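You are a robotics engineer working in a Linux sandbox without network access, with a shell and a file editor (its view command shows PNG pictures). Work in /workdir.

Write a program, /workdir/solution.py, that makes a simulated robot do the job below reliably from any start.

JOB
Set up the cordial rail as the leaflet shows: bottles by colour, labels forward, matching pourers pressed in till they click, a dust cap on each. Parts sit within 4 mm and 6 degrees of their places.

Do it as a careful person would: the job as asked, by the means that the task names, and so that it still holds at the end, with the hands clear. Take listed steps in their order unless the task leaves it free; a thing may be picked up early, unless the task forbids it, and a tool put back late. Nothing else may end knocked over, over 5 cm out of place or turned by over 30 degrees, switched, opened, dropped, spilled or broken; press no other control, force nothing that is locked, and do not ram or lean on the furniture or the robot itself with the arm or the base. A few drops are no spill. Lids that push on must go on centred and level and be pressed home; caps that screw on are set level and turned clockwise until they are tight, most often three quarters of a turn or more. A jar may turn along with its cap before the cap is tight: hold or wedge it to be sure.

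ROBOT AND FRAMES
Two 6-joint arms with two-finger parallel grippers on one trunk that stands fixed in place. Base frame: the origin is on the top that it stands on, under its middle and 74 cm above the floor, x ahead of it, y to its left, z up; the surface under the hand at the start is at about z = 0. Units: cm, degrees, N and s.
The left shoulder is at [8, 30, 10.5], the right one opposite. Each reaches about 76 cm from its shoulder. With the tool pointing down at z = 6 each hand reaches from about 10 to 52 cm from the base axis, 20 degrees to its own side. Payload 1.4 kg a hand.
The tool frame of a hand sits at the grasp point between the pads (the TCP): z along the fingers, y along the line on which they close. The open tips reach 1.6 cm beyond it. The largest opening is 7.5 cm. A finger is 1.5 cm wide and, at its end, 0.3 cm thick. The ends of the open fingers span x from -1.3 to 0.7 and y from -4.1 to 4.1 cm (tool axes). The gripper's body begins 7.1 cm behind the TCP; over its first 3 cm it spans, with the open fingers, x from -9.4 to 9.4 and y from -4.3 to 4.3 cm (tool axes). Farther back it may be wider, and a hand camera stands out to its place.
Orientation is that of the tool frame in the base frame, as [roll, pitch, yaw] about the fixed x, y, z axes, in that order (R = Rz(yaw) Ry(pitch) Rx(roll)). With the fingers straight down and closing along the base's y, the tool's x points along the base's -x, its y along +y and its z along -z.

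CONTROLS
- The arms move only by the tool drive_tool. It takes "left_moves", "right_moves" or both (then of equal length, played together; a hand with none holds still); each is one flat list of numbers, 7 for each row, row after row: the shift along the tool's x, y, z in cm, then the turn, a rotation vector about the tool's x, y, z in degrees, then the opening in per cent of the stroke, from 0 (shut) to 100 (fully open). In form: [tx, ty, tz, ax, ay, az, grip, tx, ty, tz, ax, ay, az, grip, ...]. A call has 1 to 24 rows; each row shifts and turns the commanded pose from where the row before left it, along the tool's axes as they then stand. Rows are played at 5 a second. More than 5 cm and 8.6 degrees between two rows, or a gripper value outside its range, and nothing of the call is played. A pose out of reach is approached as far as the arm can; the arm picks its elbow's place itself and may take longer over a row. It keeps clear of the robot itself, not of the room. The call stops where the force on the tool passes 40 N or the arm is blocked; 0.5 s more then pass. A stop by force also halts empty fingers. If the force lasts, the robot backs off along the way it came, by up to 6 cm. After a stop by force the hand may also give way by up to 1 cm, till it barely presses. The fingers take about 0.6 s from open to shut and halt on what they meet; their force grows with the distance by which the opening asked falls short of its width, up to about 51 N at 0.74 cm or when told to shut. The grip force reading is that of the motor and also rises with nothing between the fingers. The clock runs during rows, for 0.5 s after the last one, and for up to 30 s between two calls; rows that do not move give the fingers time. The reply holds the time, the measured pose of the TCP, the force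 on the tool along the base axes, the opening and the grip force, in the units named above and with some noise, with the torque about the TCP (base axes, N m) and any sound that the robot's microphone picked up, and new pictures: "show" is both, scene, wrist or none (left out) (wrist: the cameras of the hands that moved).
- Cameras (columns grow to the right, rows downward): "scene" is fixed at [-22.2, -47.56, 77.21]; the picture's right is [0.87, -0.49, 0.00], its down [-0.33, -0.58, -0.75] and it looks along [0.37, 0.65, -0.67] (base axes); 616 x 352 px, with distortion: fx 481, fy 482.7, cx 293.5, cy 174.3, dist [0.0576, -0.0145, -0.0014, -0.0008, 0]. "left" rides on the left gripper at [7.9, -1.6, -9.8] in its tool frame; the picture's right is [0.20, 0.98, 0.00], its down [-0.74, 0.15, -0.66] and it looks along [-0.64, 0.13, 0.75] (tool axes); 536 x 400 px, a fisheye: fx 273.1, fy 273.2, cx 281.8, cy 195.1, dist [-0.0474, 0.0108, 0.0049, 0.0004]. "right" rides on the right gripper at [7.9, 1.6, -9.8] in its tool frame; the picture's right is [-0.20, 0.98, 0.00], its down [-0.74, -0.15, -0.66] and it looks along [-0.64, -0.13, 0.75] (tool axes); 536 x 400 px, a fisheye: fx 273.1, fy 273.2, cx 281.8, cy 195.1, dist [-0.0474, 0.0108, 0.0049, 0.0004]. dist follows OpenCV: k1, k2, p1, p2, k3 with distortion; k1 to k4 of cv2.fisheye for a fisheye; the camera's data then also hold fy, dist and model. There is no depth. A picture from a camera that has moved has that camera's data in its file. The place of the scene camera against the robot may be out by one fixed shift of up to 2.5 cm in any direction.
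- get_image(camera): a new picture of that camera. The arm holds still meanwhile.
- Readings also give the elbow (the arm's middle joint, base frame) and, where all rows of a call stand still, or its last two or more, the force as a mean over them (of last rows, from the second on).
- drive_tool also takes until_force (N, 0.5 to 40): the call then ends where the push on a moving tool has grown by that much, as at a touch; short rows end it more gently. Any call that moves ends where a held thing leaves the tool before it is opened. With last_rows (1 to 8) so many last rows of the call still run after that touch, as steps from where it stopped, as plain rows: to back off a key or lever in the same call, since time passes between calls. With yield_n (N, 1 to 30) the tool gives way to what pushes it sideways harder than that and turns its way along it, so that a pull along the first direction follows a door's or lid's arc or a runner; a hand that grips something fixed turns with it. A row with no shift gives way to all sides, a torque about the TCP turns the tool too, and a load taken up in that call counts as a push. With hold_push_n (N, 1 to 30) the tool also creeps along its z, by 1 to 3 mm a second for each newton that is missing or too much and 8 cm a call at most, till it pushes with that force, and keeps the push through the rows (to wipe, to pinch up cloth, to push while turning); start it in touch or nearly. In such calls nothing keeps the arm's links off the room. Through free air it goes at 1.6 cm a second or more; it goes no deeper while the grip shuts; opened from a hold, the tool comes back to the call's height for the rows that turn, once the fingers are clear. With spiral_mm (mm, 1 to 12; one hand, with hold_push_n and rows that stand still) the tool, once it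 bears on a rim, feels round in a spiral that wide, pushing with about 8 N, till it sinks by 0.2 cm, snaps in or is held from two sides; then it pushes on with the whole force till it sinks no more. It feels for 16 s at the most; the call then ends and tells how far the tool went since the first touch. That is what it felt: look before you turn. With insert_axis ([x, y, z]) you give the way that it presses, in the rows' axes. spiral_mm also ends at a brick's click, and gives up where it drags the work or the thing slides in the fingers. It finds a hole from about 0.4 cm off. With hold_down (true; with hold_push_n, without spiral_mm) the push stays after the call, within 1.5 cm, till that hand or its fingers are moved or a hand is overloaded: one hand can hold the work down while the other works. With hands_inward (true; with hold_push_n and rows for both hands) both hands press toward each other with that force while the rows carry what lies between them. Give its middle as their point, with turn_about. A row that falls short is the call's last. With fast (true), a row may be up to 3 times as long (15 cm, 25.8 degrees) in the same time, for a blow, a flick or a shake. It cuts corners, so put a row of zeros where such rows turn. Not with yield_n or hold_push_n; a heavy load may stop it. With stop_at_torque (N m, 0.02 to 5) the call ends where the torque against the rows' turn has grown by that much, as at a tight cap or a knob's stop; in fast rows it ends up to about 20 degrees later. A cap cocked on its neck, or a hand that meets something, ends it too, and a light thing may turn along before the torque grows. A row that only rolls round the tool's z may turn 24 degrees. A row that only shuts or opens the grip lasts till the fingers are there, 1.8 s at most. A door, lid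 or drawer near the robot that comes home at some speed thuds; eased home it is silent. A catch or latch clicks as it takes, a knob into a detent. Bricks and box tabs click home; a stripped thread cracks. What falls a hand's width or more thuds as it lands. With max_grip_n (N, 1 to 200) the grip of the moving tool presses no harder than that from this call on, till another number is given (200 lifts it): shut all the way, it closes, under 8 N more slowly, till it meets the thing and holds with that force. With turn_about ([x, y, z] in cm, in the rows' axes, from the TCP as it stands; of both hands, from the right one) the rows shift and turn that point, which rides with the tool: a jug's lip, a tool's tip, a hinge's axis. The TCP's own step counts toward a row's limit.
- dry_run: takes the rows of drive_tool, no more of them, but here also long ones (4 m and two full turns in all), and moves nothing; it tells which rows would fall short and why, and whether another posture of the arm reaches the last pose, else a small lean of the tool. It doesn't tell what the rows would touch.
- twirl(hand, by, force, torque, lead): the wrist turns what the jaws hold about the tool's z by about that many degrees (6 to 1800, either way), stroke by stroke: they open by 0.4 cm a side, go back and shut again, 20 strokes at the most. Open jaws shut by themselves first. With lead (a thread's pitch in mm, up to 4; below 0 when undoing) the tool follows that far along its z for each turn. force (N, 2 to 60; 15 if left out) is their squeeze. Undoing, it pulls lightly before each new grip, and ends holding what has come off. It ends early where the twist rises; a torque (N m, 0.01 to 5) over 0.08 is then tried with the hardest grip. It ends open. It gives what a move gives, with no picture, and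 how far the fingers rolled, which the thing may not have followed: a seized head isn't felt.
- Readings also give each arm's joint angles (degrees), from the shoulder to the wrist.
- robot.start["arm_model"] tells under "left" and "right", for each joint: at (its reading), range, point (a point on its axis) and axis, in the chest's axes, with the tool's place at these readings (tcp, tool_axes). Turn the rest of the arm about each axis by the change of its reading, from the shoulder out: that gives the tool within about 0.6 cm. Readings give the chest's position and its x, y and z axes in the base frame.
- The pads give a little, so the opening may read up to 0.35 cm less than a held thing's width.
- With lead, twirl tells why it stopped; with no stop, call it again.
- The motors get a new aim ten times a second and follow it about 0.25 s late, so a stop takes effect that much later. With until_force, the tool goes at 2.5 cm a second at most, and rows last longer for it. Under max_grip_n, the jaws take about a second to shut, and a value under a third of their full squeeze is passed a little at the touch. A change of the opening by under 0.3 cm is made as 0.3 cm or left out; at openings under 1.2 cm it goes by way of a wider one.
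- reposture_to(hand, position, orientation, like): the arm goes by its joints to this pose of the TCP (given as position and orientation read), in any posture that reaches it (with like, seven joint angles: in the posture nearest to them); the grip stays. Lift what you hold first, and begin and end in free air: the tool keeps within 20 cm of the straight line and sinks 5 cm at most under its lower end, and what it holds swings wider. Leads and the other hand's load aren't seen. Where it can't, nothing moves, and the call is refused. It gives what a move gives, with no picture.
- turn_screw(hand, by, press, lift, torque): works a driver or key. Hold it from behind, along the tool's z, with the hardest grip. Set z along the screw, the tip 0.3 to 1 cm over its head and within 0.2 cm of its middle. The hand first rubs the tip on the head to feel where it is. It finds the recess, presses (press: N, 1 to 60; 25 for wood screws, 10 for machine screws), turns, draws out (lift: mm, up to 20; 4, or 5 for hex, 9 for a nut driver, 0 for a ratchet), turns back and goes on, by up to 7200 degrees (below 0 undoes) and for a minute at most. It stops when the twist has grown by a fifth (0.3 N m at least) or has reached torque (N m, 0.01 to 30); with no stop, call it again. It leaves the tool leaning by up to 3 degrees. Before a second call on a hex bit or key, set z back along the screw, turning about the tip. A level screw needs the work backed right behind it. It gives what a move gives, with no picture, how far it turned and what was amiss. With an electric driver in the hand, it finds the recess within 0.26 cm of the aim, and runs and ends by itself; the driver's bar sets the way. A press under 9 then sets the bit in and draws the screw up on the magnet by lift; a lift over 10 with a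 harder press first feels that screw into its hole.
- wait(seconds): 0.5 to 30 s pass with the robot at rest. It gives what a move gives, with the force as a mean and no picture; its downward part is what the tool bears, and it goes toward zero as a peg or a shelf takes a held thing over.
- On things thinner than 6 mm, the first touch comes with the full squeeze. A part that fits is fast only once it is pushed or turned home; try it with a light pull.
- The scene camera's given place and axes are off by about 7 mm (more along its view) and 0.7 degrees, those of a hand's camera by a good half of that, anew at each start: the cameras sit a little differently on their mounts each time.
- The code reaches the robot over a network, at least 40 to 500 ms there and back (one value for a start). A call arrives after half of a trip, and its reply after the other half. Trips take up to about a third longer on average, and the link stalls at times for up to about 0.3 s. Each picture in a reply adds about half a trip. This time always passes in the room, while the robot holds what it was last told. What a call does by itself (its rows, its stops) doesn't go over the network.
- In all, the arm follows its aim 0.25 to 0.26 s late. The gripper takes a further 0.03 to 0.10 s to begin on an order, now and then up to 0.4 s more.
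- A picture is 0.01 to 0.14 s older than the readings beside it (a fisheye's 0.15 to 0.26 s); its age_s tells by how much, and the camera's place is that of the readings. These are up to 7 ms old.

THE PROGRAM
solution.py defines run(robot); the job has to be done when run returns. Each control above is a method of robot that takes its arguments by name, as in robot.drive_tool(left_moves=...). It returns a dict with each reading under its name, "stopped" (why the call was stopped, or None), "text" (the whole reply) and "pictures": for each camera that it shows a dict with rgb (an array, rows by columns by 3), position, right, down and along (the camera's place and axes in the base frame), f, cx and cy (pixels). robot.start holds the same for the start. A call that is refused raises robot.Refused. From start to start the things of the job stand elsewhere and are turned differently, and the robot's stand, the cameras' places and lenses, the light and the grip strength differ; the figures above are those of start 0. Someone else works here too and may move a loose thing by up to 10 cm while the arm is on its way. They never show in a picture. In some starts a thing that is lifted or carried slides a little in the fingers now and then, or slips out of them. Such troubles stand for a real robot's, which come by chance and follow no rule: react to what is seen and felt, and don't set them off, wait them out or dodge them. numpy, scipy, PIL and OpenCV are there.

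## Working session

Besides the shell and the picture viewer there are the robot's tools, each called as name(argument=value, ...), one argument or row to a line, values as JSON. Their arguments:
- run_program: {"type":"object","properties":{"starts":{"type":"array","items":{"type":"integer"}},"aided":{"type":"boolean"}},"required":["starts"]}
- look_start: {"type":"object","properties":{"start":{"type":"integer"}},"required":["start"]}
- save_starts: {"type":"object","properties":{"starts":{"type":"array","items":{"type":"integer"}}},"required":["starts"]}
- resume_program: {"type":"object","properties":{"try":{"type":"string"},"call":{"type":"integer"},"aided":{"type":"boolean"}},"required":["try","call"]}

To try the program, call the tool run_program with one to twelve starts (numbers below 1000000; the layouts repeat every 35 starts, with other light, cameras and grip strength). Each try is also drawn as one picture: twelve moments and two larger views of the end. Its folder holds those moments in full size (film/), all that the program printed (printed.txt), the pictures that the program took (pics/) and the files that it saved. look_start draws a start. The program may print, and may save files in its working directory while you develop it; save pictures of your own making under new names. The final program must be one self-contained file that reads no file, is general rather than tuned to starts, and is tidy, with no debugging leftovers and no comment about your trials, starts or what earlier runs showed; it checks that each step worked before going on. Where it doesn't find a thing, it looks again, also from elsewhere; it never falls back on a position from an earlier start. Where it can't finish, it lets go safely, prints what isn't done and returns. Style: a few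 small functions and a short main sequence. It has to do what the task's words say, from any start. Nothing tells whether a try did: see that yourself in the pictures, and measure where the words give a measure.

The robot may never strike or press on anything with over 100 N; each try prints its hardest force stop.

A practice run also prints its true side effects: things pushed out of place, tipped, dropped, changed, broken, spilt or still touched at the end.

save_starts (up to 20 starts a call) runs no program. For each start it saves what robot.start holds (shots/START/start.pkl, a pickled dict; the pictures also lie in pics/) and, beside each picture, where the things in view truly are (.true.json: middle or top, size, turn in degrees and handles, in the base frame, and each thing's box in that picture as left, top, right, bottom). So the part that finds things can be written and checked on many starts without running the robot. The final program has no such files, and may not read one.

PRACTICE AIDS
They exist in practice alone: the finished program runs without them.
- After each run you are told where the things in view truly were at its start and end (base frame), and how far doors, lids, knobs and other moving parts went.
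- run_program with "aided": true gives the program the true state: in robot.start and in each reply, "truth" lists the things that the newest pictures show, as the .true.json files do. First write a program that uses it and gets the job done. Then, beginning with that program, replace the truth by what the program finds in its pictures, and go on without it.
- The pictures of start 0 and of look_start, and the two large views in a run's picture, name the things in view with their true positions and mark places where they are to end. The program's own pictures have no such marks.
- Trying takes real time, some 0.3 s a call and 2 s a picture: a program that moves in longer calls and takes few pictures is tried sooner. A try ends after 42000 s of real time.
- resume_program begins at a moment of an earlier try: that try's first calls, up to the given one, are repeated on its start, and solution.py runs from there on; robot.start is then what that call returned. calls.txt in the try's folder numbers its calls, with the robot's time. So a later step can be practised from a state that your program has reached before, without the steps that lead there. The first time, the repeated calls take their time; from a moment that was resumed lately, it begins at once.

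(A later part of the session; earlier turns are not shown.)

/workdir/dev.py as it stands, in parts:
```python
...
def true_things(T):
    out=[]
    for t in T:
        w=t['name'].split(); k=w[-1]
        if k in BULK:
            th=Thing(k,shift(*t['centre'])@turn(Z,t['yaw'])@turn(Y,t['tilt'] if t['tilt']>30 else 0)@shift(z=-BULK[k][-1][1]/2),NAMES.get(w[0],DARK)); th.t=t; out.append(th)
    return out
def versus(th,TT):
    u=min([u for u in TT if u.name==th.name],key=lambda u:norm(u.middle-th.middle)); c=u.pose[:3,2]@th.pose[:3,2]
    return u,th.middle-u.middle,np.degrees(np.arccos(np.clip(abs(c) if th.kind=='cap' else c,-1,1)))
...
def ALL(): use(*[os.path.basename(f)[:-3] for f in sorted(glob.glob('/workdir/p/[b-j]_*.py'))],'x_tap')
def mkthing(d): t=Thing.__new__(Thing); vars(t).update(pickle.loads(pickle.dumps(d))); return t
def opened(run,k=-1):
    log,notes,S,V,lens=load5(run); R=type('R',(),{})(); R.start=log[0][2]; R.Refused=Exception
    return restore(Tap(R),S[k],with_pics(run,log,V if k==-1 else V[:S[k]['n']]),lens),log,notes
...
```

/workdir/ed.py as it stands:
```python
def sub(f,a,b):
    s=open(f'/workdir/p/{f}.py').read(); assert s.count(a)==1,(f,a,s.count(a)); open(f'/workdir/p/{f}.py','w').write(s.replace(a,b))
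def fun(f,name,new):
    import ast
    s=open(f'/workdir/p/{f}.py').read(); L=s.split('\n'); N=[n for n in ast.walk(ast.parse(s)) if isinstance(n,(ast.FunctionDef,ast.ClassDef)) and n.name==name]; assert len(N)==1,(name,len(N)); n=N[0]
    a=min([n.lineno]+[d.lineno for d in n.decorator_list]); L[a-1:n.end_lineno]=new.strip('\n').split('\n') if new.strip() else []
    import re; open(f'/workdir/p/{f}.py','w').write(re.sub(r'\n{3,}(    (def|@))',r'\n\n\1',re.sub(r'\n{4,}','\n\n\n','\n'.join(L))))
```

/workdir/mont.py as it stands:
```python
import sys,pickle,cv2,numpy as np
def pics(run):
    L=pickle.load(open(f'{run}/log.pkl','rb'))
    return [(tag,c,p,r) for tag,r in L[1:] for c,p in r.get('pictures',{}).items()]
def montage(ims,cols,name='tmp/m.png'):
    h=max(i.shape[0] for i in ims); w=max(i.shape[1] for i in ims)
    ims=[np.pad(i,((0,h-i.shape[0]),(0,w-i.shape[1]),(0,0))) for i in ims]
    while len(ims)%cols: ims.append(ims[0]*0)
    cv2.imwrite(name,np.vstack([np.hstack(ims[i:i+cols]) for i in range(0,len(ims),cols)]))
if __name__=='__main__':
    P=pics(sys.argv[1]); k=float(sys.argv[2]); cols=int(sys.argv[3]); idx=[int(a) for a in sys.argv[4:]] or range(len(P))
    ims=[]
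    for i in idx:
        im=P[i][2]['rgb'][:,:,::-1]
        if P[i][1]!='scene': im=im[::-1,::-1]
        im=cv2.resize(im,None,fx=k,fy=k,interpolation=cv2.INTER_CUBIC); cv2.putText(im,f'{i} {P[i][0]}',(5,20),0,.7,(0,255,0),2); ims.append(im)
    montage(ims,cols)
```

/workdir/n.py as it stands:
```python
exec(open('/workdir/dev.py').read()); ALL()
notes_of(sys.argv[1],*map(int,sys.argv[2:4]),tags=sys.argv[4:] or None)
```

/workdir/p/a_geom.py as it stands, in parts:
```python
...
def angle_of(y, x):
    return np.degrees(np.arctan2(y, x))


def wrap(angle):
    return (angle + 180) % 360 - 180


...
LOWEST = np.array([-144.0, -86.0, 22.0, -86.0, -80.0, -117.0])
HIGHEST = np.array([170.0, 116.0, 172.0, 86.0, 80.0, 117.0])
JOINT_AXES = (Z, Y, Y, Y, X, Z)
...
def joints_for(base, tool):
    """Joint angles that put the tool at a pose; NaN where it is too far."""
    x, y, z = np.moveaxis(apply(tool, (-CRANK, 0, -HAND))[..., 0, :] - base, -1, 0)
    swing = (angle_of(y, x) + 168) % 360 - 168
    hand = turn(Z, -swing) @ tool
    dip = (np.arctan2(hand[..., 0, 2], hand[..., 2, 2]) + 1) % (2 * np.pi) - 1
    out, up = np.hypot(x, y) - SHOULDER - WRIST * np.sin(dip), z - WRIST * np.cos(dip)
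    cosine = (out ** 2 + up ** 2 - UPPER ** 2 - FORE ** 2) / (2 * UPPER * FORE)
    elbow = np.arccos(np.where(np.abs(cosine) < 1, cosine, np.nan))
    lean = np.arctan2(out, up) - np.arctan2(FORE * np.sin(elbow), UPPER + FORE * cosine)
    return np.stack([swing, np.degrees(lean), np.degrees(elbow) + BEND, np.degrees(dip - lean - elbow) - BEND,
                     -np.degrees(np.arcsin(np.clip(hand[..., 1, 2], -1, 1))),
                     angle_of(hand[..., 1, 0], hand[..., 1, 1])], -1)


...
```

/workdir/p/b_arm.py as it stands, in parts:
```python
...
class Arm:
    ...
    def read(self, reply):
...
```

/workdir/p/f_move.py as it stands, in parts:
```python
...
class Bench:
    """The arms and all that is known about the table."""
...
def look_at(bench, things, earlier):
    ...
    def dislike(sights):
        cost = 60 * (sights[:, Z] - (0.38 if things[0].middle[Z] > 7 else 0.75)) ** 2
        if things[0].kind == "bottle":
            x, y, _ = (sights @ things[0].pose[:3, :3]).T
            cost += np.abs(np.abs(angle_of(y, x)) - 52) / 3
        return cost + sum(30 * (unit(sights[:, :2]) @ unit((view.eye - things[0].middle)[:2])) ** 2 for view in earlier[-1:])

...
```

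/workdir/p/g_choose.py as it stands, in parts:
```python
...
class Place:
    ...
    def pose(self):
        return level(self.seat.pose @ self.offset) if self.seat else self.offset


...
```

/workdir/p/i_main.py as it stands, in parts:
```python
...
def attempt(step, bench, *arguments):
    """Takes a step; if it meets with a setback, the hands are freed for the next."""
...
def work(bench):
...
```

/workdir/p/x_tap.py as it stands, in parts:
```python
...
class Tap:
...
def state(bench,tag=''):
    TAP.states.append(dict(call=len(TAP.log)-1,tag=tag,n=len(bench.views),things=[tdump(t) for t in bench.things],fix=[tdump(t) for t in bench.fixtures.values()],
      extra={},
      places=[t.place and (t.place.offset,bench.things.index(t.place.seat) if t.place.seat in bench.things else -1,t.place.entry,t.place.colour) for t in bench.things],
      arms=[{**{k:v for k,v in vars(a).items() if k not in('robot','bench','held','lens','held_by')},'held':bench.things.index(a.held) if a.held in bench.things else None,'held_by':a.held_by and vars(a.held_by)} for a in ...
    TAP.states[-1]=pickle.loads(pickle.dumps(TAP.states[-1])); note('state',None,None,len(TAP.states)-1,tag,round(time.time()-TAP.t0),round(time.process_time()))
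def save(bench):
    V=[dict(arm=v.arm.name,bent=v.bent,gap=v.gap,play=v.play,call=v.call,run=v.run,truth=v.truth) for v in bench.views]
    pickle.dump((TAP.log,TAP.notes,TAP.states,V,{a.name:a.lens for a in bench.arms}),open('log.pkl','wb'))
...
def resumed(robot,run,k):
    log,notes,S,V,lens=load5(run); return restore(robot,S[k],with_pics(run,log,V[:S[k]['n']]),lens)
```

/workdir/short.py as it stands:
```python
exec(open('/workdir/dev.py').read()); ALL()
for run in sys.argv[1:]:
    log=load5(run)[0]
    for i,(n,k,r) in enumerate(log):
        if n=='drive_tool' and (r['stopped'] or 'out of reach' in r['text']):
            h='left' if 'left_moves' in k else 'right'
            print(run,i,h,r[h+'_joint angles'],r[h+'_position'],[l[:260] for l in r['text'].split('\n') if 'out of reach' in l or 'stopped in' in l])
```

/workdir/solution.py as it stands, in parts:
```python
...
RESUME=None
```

run_program(
  starts=[0,4,12,16],
  aided=true,
)

```text
start 0: the program ran to its end; ended at 4913 s after 2118 calls; force stops 0; side effects: none; picture: runs/024_start0/film.png
truly, at the start (base frame, cm): cherry cordial bottle middle [23.0, 60.1, 8.3], turned 82.0 degrees; black dust cap middle [6.5, 14.3, 2.6], turned 86.0 degrees; lemon cordial bottle middle [7.3, 50.7, 8.3], turned -171.0 degrees; black dust cap middle [15.3, -11.4, 3.4], turned 71.0 degrees; mint cordial bottle middle [8.7, 59.5, 8.3], turned -173.0 degrees; black dust cap middle [1.1, 16.3, 2.6], turned 75.0 degrees; violet cordial bottle middle [30.8, 54.1, 8.3], turned 99.0 degrees; black dust cap middle [9.2, -12.3, 3.4], turned -91.0 degrees; red pourer middle [20.4, -6.6, 4.8], turned -91.0 degrees; yellow pourer middle [26.6, 0.5, 1.5], turned 69.0 degrees; green pourer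 middle [20.2, -12.6, 4.8], turned -91.0 degrees; purple pourer middle [36.1, -7.1, 1.5], turned 75.0 degrees; leaflet middle [45.2, 20.3, 13.3], turned -84.0 degrees; pourer holder middle [17.8, -9.5, 1.5], turned -91.0 degrees
truly, at the end (base frame, cm): cherry cordial bottle middle [21.0, 37.7, 8.8], turned -89.0 degrees; black dust cap middle [20.9, 20.7, 20.8], turned 35.0 degrees; lemon cordial bottle middle [21.0, 29.3, 8.8], turned -87.0 degrees; black dust cap middle [21.0, 37.7, 20.8], turned 175.0 degrees; mint cordial bottle middle [20.9, 20.7, 8.8], turned -101.0 degrees; black dust cap middle [21.0, 29.4, 20.8], turned 24.0 degrees; violet cordial bottle middle [20.9, 12.2, 8.8], turned -89.0 degrees; black dust cap middle [20.8, 12.3, 20.8], turned 52.0 degrees; red pourer middle [21.0, 37.7, 18.8], turned 0.0 degrees; yellow pourer middle [21.0, 29.3, 18.8], turned -156.0 degrees; green pourer middle [20.9, 20.7, 18.8], turned -46.0 degrees; purple pourer middle [20.9, 12.2, 18.8], turned -152.0 degrees
Setback: the left arm fell short
Setback: the left arm fell short
Setback: the left arm fell short
Setback: the left arm fell short
Setback: the left arm fell short
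Setback: the left arm fell short
Setback: the left arm fell short
Setback: the left arm fell short
Setback: the left arm fell short
Setback: the left arm fell short
Setback: the left arm fell short
Setback: the left arm fell short
Setback: the left arm fell short
Setback: the left arm fell short
Setback: the left arm fell short
Setback: the left arm fell short
Setback: the left arm fell short
Setback: the left arm fell short
Setback: the left arm fell short
Setback: the left arm fell short
Setback: the left arm fell short
Setback: the cap cannot be set down as it is held
Setback: the left arm finds no free way
Setback: a pose is out of reach
Not done: the bottle of the green cordial

start 4: the program ran to its end; ended at 3792 s after 1845 calls; force stops 0; side effects: none; picture: runs/024_start4/film.png
truly, at the start (base frame, cm): cherry cordial bottle middle [39.7, 37.5, 8.3], turned 5.0 degrees; black dust cap middle [25.7, -29.7, 3.4], turned -90.0 degrees; lemon cordial bottle middle [10.8, 14.4, 8.3], turned 60.0 degrees; black dust cap middle [20.9, -44.9, 2.6], turned 157.0 degrees; mint cordial bottle middle [26.7, 43.2, 8.3], turned 85.0 degrees; black dust cap middle [20.3, -26.9, 3.4], turned -150.0 degrees; violet cordial bottle middle [39.2, 19.1, 8.3], turned 33.0 degrees; black dust cap middle [22.2, -37.9, 3.4], turned 27.0 degrees; red pourer middle [31.7, -29.8, 4.8], turned -90.0 degrees; yellow pourer middle [51.5, -36.6, 1.5], turned -6.0 degrees; green pourer middle [38.2, -46.5, 1.5], turned 103.0 degrees; purple pourer middle [41.8, -39.7, 1.5], turned -178.0 degrees; pourer holder middle [29.2, -32.8, 1.5], turned -90.0 degrees; leaflet middle [59.8, -7.9, 13.3], turned -98.0 degrees
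truly, at the end (base frame, cm): cherry cordial bottle middle [36.1, 7.5, 8.8], turned -90.0 degrees; black dust cap middle [36.2, 7.5, 20.8], turned -9.0 degrees; lemon cordial bottle middle [36.2, -0.9, 8.8], turned -90.0 degrees; black dust cap middle [36.1, -17.7, 20.8], turned -76.0 degrees; mint cordial bottle middle [36.1, -9.3, 8.8], turned -91.0 degrees; black dust cap middle [36.1, -0.8, 20.8], turned -170.0 degrees; violet cordial bottle middle [36.1, -17.7, 8.8], turned -91.0 degrees; black dust cap middle [36.1, -9.3, 20.8], turned 90.0 degrees; red pourer middle [36.1, 7.5, 18.8], turned -65.0 degrees; yellow pourer middle [36.2, -0.9, 18.8], turned -138.0 degrees; green pourer middle [36.1, -9.3, 18.8], turned -143.0 degrees; purple pourer middle [36.1, -17.7, 18.8], turned 34.0 degrees
Setback: the purple pourer is no longer where it was
Setback: the cap is no longer where it was
Setback: the cap is no longer where it was
Setback: the cap is not where it was
Setback: the cap cannot be set down as it is held
While freeing the hands: the cap cannot be set down as it is held
While freeing the hands: the cap cannot be set down as it is held
While freeing the hands: the cap cannot be set down as it is held
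While freeing the hands: the cap cannot be set down as it is held
While freeing the hands: the cap cannot be set down as it is held
While freeing the hands: the cap cannot be set down as it is held
Setback: the cap is no longer where it was
Setback: the cap is not where it was
Setback: the cap is not where it was
Setback: the cap is not where it was
Setback: the cap is not where it was
The rail is set up.

start 12: the program ran to its end; ended at 3324 s after 1715 calls; force stops 1, the hardest at 52 N; side effects: none; picture: runs/024_start12/film.png
truly, at the start (base frame, cm): cherry cordial bottle middle [34.3, 32.2, 8.3], turned 75.0 degrees; black dust cap middle [22.3, -26.8, 3.4], turned -88.0 degrees; lemon cordial bottle middle [19.7, 18.4, 8.3], turned -105.0 degrees; black dust cap middle [22.5, -32.8, 3.4], turned -88.0 degrees; mint cordial bottle middle [34.1, 41.7, 8.3], turned -125.0 degrees; black dust cap middle [19.6, -20.2, 0.9], turned -176.0 degrees; violet cordial bottle middle [35.8, 21.8, 8.3], turned -103.0 degrees; black dust cap middle [19.4, -43.9, 2.6], turned -64.0 degrees; red pourer middle [27.5, -21.7, 1.5], turned -162.0 degrees; yellow pourer middle [39.9, -25.4, 1.5], turned -63.0 degrees; green pourer middle [34.1, -46.1, 1.5], turned -166.0 degrees; purple pourer middle [45.3, -46.6, 1.5], turned 121.0 degrees; pourer holder middle [25.9, -29.7, 1.5], turned -88.0 degrees; leaflet middle [58.5, -14.6, 13.3], turned -87.0 degrees
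truly, at the end (base frame, cm): cherry cordial bottle middle [36.1, 7.6, 8.8], turned -91.0 degrees; black dust cap middle [36.1, -9.2, 20.8], turned -61.0 degrees; mint cordial bottle middle [36.2, -9.2, 8.8], turned -89.0 degrees; black dust cap middle [24.9, -26.8, 1.7], turned -178.0 degrees; violet cordial bottle middle [36.2, -17.6, 8.8], turned -89.0 degrees; black dust cap middle [36.2, -17.6, 20.8], turned 35.0 degrees; green pourer middle [36.2, -9.2, 18.8], turned -139.0 degrees; purple pourer middle [36.2, -17.6, 18.8], turned 129.0 degrees
Setback: stopped in row 8 (right hand): the held thing left the tool; the commanded pose is now the measured one
Setback: the purple pourer cannot be set down as it is held
While freeing the hands: the purple pourer cannot be set down as it is held
While freeing the hands: the purple pourer cannot be set down as it is held
While freeing the hands: the purple pourer cannot be set down as it is held
While freeing the hands: the purple pourer cannot be set down as it is held
Setback: stopped in row 20 (right hand): the held thing left the tool; the commanded pose is now the measured one
Setback: the cap is not between the fingers
Setback: stopped in row 4 (right hand): the force on the tool passed its limit at 52 N (the readings are from after the stop); the commanded pose is now the measured one
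Setback: the cap is not where it was
Setback: the cap is not between the fingers
Setback: the cap is not between the fingers
Setback: the cap is not between the fingers
Setback: the cap is not between the fingers
Setback: no hand can get at the cap
Not done: the cap of the yellow cordial

start 16: the program ran to its end; ended at 3972 s after 2092 calls; force stops 0; side effects: none; picture: runs/024_start16/film.png
truly, at the start (base frame, cm): cherry cordial bottle middle [56.1, 33.7, 8.3], turned -135.0 degrees; black dust cap middle [17.1, 10.4, 2.6], turned 97.0 degrees; lemon cordial bottle middle [46.0, 31.7, 8.3], turned 172.0 degrees; black dust cap middle [17.0, -1.8, 3.4], turned 69.0 degrees; mint cordial bottle middle [45.3, 55.3, 8.3], turned 48.0 degrees; black dust cap middle [19.3, 7.0, 0.9], turned 133.0 degrees; violet cordial bottle middle [67.1, 26.3, 8.3], turned 69.0 degrees; black dust cap middle [12.5, -20.3, 2.6], turned 148.0 degrees; red pourer middle [28.7, -3.1, 1.5], turned -95.0 degrees; yellow pourer middle [32.7, -14.9, 1.5], turned 12.0 degrees; green pourer middle [17.5, -9.2, 4.8], turned -136.0 degrees; purple pourer middle [20.5, -20.1, 1.5], turned 149.0 degrees; pourer holder middle [17.9, -5.3, 1.5], turned -136.0 degrees; leaflet middle [68.9, 2.8, 13.3], turned -134.0 degrees
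truly, at the end (base frame, cm): cherry cordial bottle middle [52.2, 22.5, 8.8], turned -135.0 degrees; black dust cap middle [46.0, 16.4, 20.9], turned 137.0 degrees; lemon cordial bottle middle [46.1, 16.4, 8.8], turned -132.0 degrees; black dust cap middle [52.1, 22.5, 20.8], turned 127.0 degrees; mint cordial bottle middle [40.0, 10.3, 8.8], turned -133.0 degrees; black dust cap middle [34.3, 4.4, 20.8], turned -150.0 degrees; violet cordial bottle middle [34.2, 4.4, 8.8], turned -134.0 degrees; black dust cap middle [40.0, 10.3, 20.8], turned -123.0 degrees; red pourer middle [52.2, 22.5, 18.8], turned 172.0 degrees; yellow pourer middle [46.1, 16.4, 18.8], turned -91.0 degrees; green pourer middle [40.0, 10.3, 18.8], turned -130.0 degrees; purple pourer middle [34.2, 4.4, 18.8], turned -138.0 degrees
Setback: the cap does not go in
Setback: the cap does not go in
Setback: the cap does not go in
Setback: the cap is not between the fingers
The rail is set up.
```

```bash
cd /workdir && export OMP_NUM_THREADS=1; cat > p/x_run.py <<'E'
import builtins,collections
SAID=collections.Counter()
def print(s): SAID[s.replace('Setback: ','').replace('; the commanded pose is now the measured one','')]+=1
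def run(robot):
    robot=Tap(robot); bench=resumed(robot,*RESUME) if RESUME else Bench(robot)
    try:
        if not RESUME: attempt(take_stock,bench); state(bench,'stock')
        work(bench)
    except Exception: print(traceback.format_exc()[-600:])
    finally: builtins.print(' | '.join(f'{k} x{n}' if n>1 else k for k,n in SAID.items())); state(bench,'end'); save(bench)
E
cat tmp/s1.txt tmp/s2.txt | sort -n | cut -c1-330 | grep -v ':  \[' | head -40; python3 short.py 024_start0 | cut -c12-300 | awk 'NR<3||NR%6==0'
```

```text
0:  b0L30:9~ b0L30:14> c1INF![ 1.1 16.3  2.6](keep@0:1.0,keep@0:0.9)(unreach,yellow pourer@0:0.9) [38s]
1:  p1L-90'':18> [26s]
2:  b3L30:6> p1R-50':15> [38s]
3:  b0L50:10~ b2L40:7> b0L40:14> b3L60:10> [46s]
4:  p2R70:9 p3R-50:19(unreach,holder@0:-0.1)> [37s]
5:  b0L90':17~ b0L40:13> p0L-50':14> c3R-60:15> [41s]
6:  p0L-50:13> [117s]
7:  p1R90':9 c2R-10:10> [101s]
8:  p1R70'':11 [27s]
9:  b0L80':9 b1L30:7> c3R-90':23(keep@0:-0.5,table@0:-0.1)> [56s]
10:  b2L30:8> [30s]
11:  b0L70:9~ b2L50:8~ [38s]
12:  p2R60'':9 p3R-50:13> c1L90:8 [40s]
13:  p1R100'':11(unreach,holder@0:-0.1) p3R-70'':15> p0INF![ 36.1 -27.7   1.5](unreach,holder@0:-0.3)(red bottle@0:3.3,red bottle@0:3.3) [44s]
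14:  b0L70:10~ b2L60:8> p2R100:9 [61s]
15:  b0L60:9> p1R-60'':17> [51s]
17:  p1R-50:15> [38s]
19:  p0R100:9 p3R70':10 p1R120'':23(green bottle@0:-0.4,rail@0:-0.1)> [49s]
20:  p2R80'':13 p1R-70'':15> [63s]
21:  b0L60:9~ b3L60:9~ p2R90':14(holder@0:-0.3,holder@0:-0.1) [49s]
22:  p0R-50:13> [36s]
23:  c0R0:10> [30s]
25:  p3R-50:15> p0R-50:12> [38s]
26:  p1L100:9 [27s]
27:  b3L30:7> [24s]
28:  b2L30:6> p3R-60'':15> [32s]
29:  b1R80':13~ [27s]
30:  b1L30:12> [29s]
31:  b2L30':8 p2R-80'':16> [34s]
32:  p2R90':9 [26s]
33:  b3L80':9 b2L30:12> p3R100:18> p3L80'':9 p2INF![ 12.6 -54.1   4.8](unreach,holder@0:3.3)(green bottle@0:3.2,unreach) p1R-80'':16> c3INF![  5.6 -49.3   3.4](unreach,holder@0:2.9)(green pourer@0:-0.6,unreach) c2R10:15> c2R40:16> c2L60':10 [67s]
34:  b1L30:9~ p2R50'':9 p0INF![30.2 -1.8  1.4](holder@0:-0.3,holder@0:-0.3)(red bottle@0:3.3,red bottle@0:3.3) p3R-40':18> [39s]
316 left [-147.3, 13.7, 0.0, 96.0, 72.7, 35.7, 79.5] [-12.22, 60.77, 19.99] ['left hand out of reach, approached as far as the arm can: row 22 (row 22: joint 1 at its end (1 is at the shoulder); short by 1.1 cm and 6.0 degrees)']
322 left [-147.3, 11.3, 0.0, 101.0, 80.8, 42.8, 94.5] [-10.14, 58.42, 17.47] ['left hand out of reach, approached as far as the arm can: row 6 (row 6: joint 1 at its end (1 is at the shoulder); short by 0.6 cm and 2.0 degrees)']
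347 left [-147.2, 11.8, 0.0, 106.7, 70.8, 55.2, 17.4] [-8.76, 52.09, 10.6] ['left hand out of reach, approached as far as the arm can: row 24 (row 24: joint 1 at its end (1 is at the shoulder); short by 0.6 cm and 7.0 degrees)']
608 left [-147.3, 5.5, 0.0, 113.1, 64.2, 40.6, -20.7] [-7.8, 52.69, 11.15] ['left hand out of reach, approached as far as the arm can: row 21 (row 21: joint 1 at its end (1 is at the shoulder); short by 0.9 cm and 6.0 degrees)']
659 left [-147.3, 0.9, 0.0, 92.7, 82.2, 37.1, 110.0] [-10.53, 59.35, 27.35] ['left hand out of reach, approached as far as the arm can: row 8 (row 8: joint 1 at its end (1 is at the shoulder); short by 1.7 cm and 4.0 degrees)']
```

```bash
cd /workdir && export OMP_NUM_THREADS=1; cat > tmp/e.py <<'E'
exec(open('/workdir/ed.py').read())
sub('a_geom','[170.0, 116.0,','[144.0, 116.0,')
sub('a_geom','(angle_of(y, x) + 168) % 360 - 168','angle_of(y, x)')
E
python3 tmp/e.py; cat > rel.py <<'E'
# accuracy of held-vs-seat at each measure
exec(open('/workdir/dev.py').read()); ALL()
R={}
for run in sys.argv[1:]:
    B,log,notes=opened(run); seat=None
    for c,tag,d,vi,a in notes:
        if tag=='seat': seat=(c,mkthing(d),vi)
        if tag=='held' and seat and seat[0]==c:
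            th=mkthing(d); T=true_things(B.views[vi].truth+B.views[vi-1].truth)
            try:
                u,e,an=versus(th,T); es=versus(seat[1],T)[1] if th.kind!='bottle' else 0*e
            except ValueError: continue
            lab=wrap(angle_of(th.pose[Y,X],th.pose[X,X])+90-u.t['yaw'])*(th.kind=='bottle')
            R.setdefault(th.kind,[]).append((norm((e-es)[:2]),(e-es)[2],*a[0],abs(lab)))
            if (norm((e-es)[:2])>.45 and th.kind!='bottle') or abs(lab)>5: print(run,c,vi,th.name,e-es,a[0],round(lab),'tilt',u.t['tilt'])
for k,v in R.items(): print(k,len(v),'side/z/shares/label: median',np.median(v,0),'p90',np.percentile(v,90,0),'p10',np.percentile(v,10,0))
E
python3 rel.py 024_start{0,4,12,16} | tail -32
```

```text
024_start0 181 57 red bottle [-0.14  0.07  0.24] [0.59 0.75] 20 tilt 7
024_start0 193 61 red bottle [-0.13  0.19  0.34] [0.6  0.74] 17 tilt 1
024_start0 197 63 red bottle [-0.05  0.22  0.25] [0.58 0.72] 19 tilt 1
024_start0 401 106 yellow bottle [-0.16  0.    0.18] [0.67 0.64] 6 tilt 2
024_start0 405 108 yellow bottle [-0.22  0.01  0.22] [0.81 0.64] 6 tilt 1
024_start4 1218 282 cap [-1.41 -0.6  -1.72] [0.49 0.44] 0 tilt 174
024_start16 1629 395 cap [ 1.25 -0.08  0.08] [0.24 0.58] 0 tilt 175
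024_start16 1657 403 cap [ 1.27 -0.03  0.02] [0.5  0.48] 0 tilt 171
024_start16 1698 413 cap [ 0.47  0.05 -0.18] [0.21 0.7 ] 0 tilt 168
bottle 68 side/z/shares/label: median [0.18 0.16 0.7  0.7  0.84] p90 [0.33 0.32 0.81 0.77 2.27] p10 [ 0.09 -0.1   0.58  0.6   0.2 ]
pourer 48 side/z/shares/label: median [0.18 0.14 0.77 0.62 0.  ] p90 [0.26 0.2  0.83 0.77 0.  ] p10 [0.1  0.04 0.68 0.5  0.  ]
cap 100 side/z/shares/label: median [0.15 0.14 0.52 0.73 0.  ] p90 [0.29 0.24 0.78 0.91 0.  ] p10 [0.06 0.04 0.24 0.37 0.  ]
```

```bash
cd /workdir && export OMP_NUM_THREADS=1; python3 n.py 024_start4 1000 1500 move setback ends gripped down| cut -c1-150 | sed 's/np.float64//g; s/\(0\.[0-9][0-9]\)[0-9]*/\1/g' | head -30; python3 n.py 024_start16 1400 2100 move setback ends gripped | cut -c1-150 | sed 's/np.float64//g; s/\(0\.[0-9][0-9]\)[0-9]*/\1/g'| head -24
```

```text
1025 gripped purple pourer 0.90
1054 move cap 3.31 right 0 40 True
1074 gripped cap 1.57
1107 down cap [ 0.05 -0.07  1.2 ] [ 0.31 -0.38  1.06 -1.13 -0.66 -0.38]
1142 ends cap v263 [(0.57), (0.62)] | true [22.8, -28.8, 1.7] t90 y100 err [ 0.21 -0.09  0.13] tilt 88
1142 move cap 11.89 left 0 100 True
1148 setback  the cap is no longer where it was
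1168 move cap 3.04 left 0 40 True
1176 setback  the cap is not where it was
1187 ends cap v273 [(0.53), (0.51)] | true [19.9, -25.8, 0.9] t89 y-170 err [ 0.11 -0.29  0.14] tilt 91
1194 ends cap v275 [(0.81), (0.71)] | true [25.2, -43.8, 0.9] t90 y165 err [-0.04 -0.13  0.06] tilt 88.
1194 move cap 5.92 right 0 80 True
1206 gripped cap 1.54
1219 setback  the cap cannot be set down as it is held
1233 ends cap v284 [(0.67), (0.64)] | true [19.9, -25.8, 0.9] t89 y-170 err [ 0.08 -0.28  0.19] tilt 9
1233 move cap 5.39 right 0 50 True
1239 setback  the cap is no longer where it was
1251 ends cap v287 [(0.31), (0.70)] | true [29.7, -13.5, 0.9] t89 y-23 err [-0.02  0.3  -0.07] tilt 89
1257 move cap 4.12 left 0 50 True
1270 setback  the cap is not where it was
1289 ends cap v297 [(0.80), (0.86)] | true [29.7, -13.5, 0.9] t89 y-23 err [-0.15  0.19  0.05] tilt 90
1289 move cap 9.27 left 0 100 True
1315 gripped cap 1.63
1352 down cap [0.02 0.04 1.13] [ 0.4   0.98  1.05 -0.67 -0.42  0.22]
1399 gripped cap 1.73
1431 move cap 4.22 left 0 40 True
1449 setback  the cap is not where it was
1471 move cap 4.85 left 0 40 True
1479 setback  the cap is not where it was
1490 ends cap v337 [(0.51), (0.40)] | true [19.9, -25.8, 0.9] t89 y-170 err [ 0.11 -0.32  0.18] tilt 
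1540 setback  the cap does not go in
1575 ends cap v377 [(0.72), (0.73)] | true [33.3, 35.2, 0.9] t89 y-161 err [-0.16  0.16 -0.03] tilt 89
1575 move cap 6.82 left 0 80 True
1589 gripped cap 1.51
1710 setback  the cap does not go in
1745 ends cap v422 [(0.63), (0.67)] | true [28.4, 31.0, 0.9] t89 y-169 err [-0.12  0.24 -0.04] tilt 87
1745 move cap 7.27 left 0 70 True
1760 gripped cap 1.51
1905 setback  the cap does not go in
1942 ends cap v480 [(0.66), (0.75)] | true [26.6, 18.5, 0.9] t89 y139 err [0.03 0.12 0.03] tilt 89.6
1942 move cap 5.11 left 0 50 True
1965 gripped cap 2.74
1965 setback  the cap is not between the fingers
1977 ends cap v487 [(0.95), (0.67)] | true [20.8, 20.2, 0.9] t90 y-22 err [-0.03  0.05  0.12] tilt 90.
1985 ends cap v489 [(0.54), (0.46)] | true [20.8, 20.2, 0.9] t90 y-22 err [ 0.   -0.22  0.13] tilt 90.
1985 move cap 5.27 left 0 50 True
1998 gripped cap 1.60
```

```bash
cd /workdir && ls && wc -l p/*.py && cat mk.sh
```

```text
anch.py
balls.py
c.py
cal0.py
chk.py
dev.py
dump.py
ed.py
fit2.py
fitk.py
lab.py
lay.py
lead.py
mk.sh
mont.py
msgs.py
n.py
ov.py
p
p_ctx5
pics
rel.py
runs
sfm.py
short.py
shots
sim.py
solution.py
src
st.py
start0
tmp
tools.py
tx.py
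v.py
  201 p/a_geom.py
  175 p/b_arm.py
  149 p/c_view.py
  244 p/d_see.py
  187 p/e_find.py
  200 p/f_move.py
  136 p/g_choose.py
  218 p/h_handle.py
  225 p/i_main.py
   12 p/x_caps.py
   21 p/x_dry.py
   21 p/x_fric.py
   10 p/x_run.py
    6 p/x_survey.py
   51 p/x_tap.py
 1856 total
#!/bin/bash
# mk.sh [run state] -> practice build
cd /workdir; cat p/[a-j]_*.py p/x_tap.py p/${X:-x_run}.py > solution.py
if [ -n "$1" ]; then echo "RESUME=('$1',$2)" >> solution.py; python3 -c "
import pickle;S=pickle.load(open('runs/$1/log.pkl','rb'))[2][$2];print('resume call',S['call'],S['tag'])"; else echo "RESUME=None" >> solution.py; fi
python3 -c "import ast;ast.parse(open('solution.py').read())"
```

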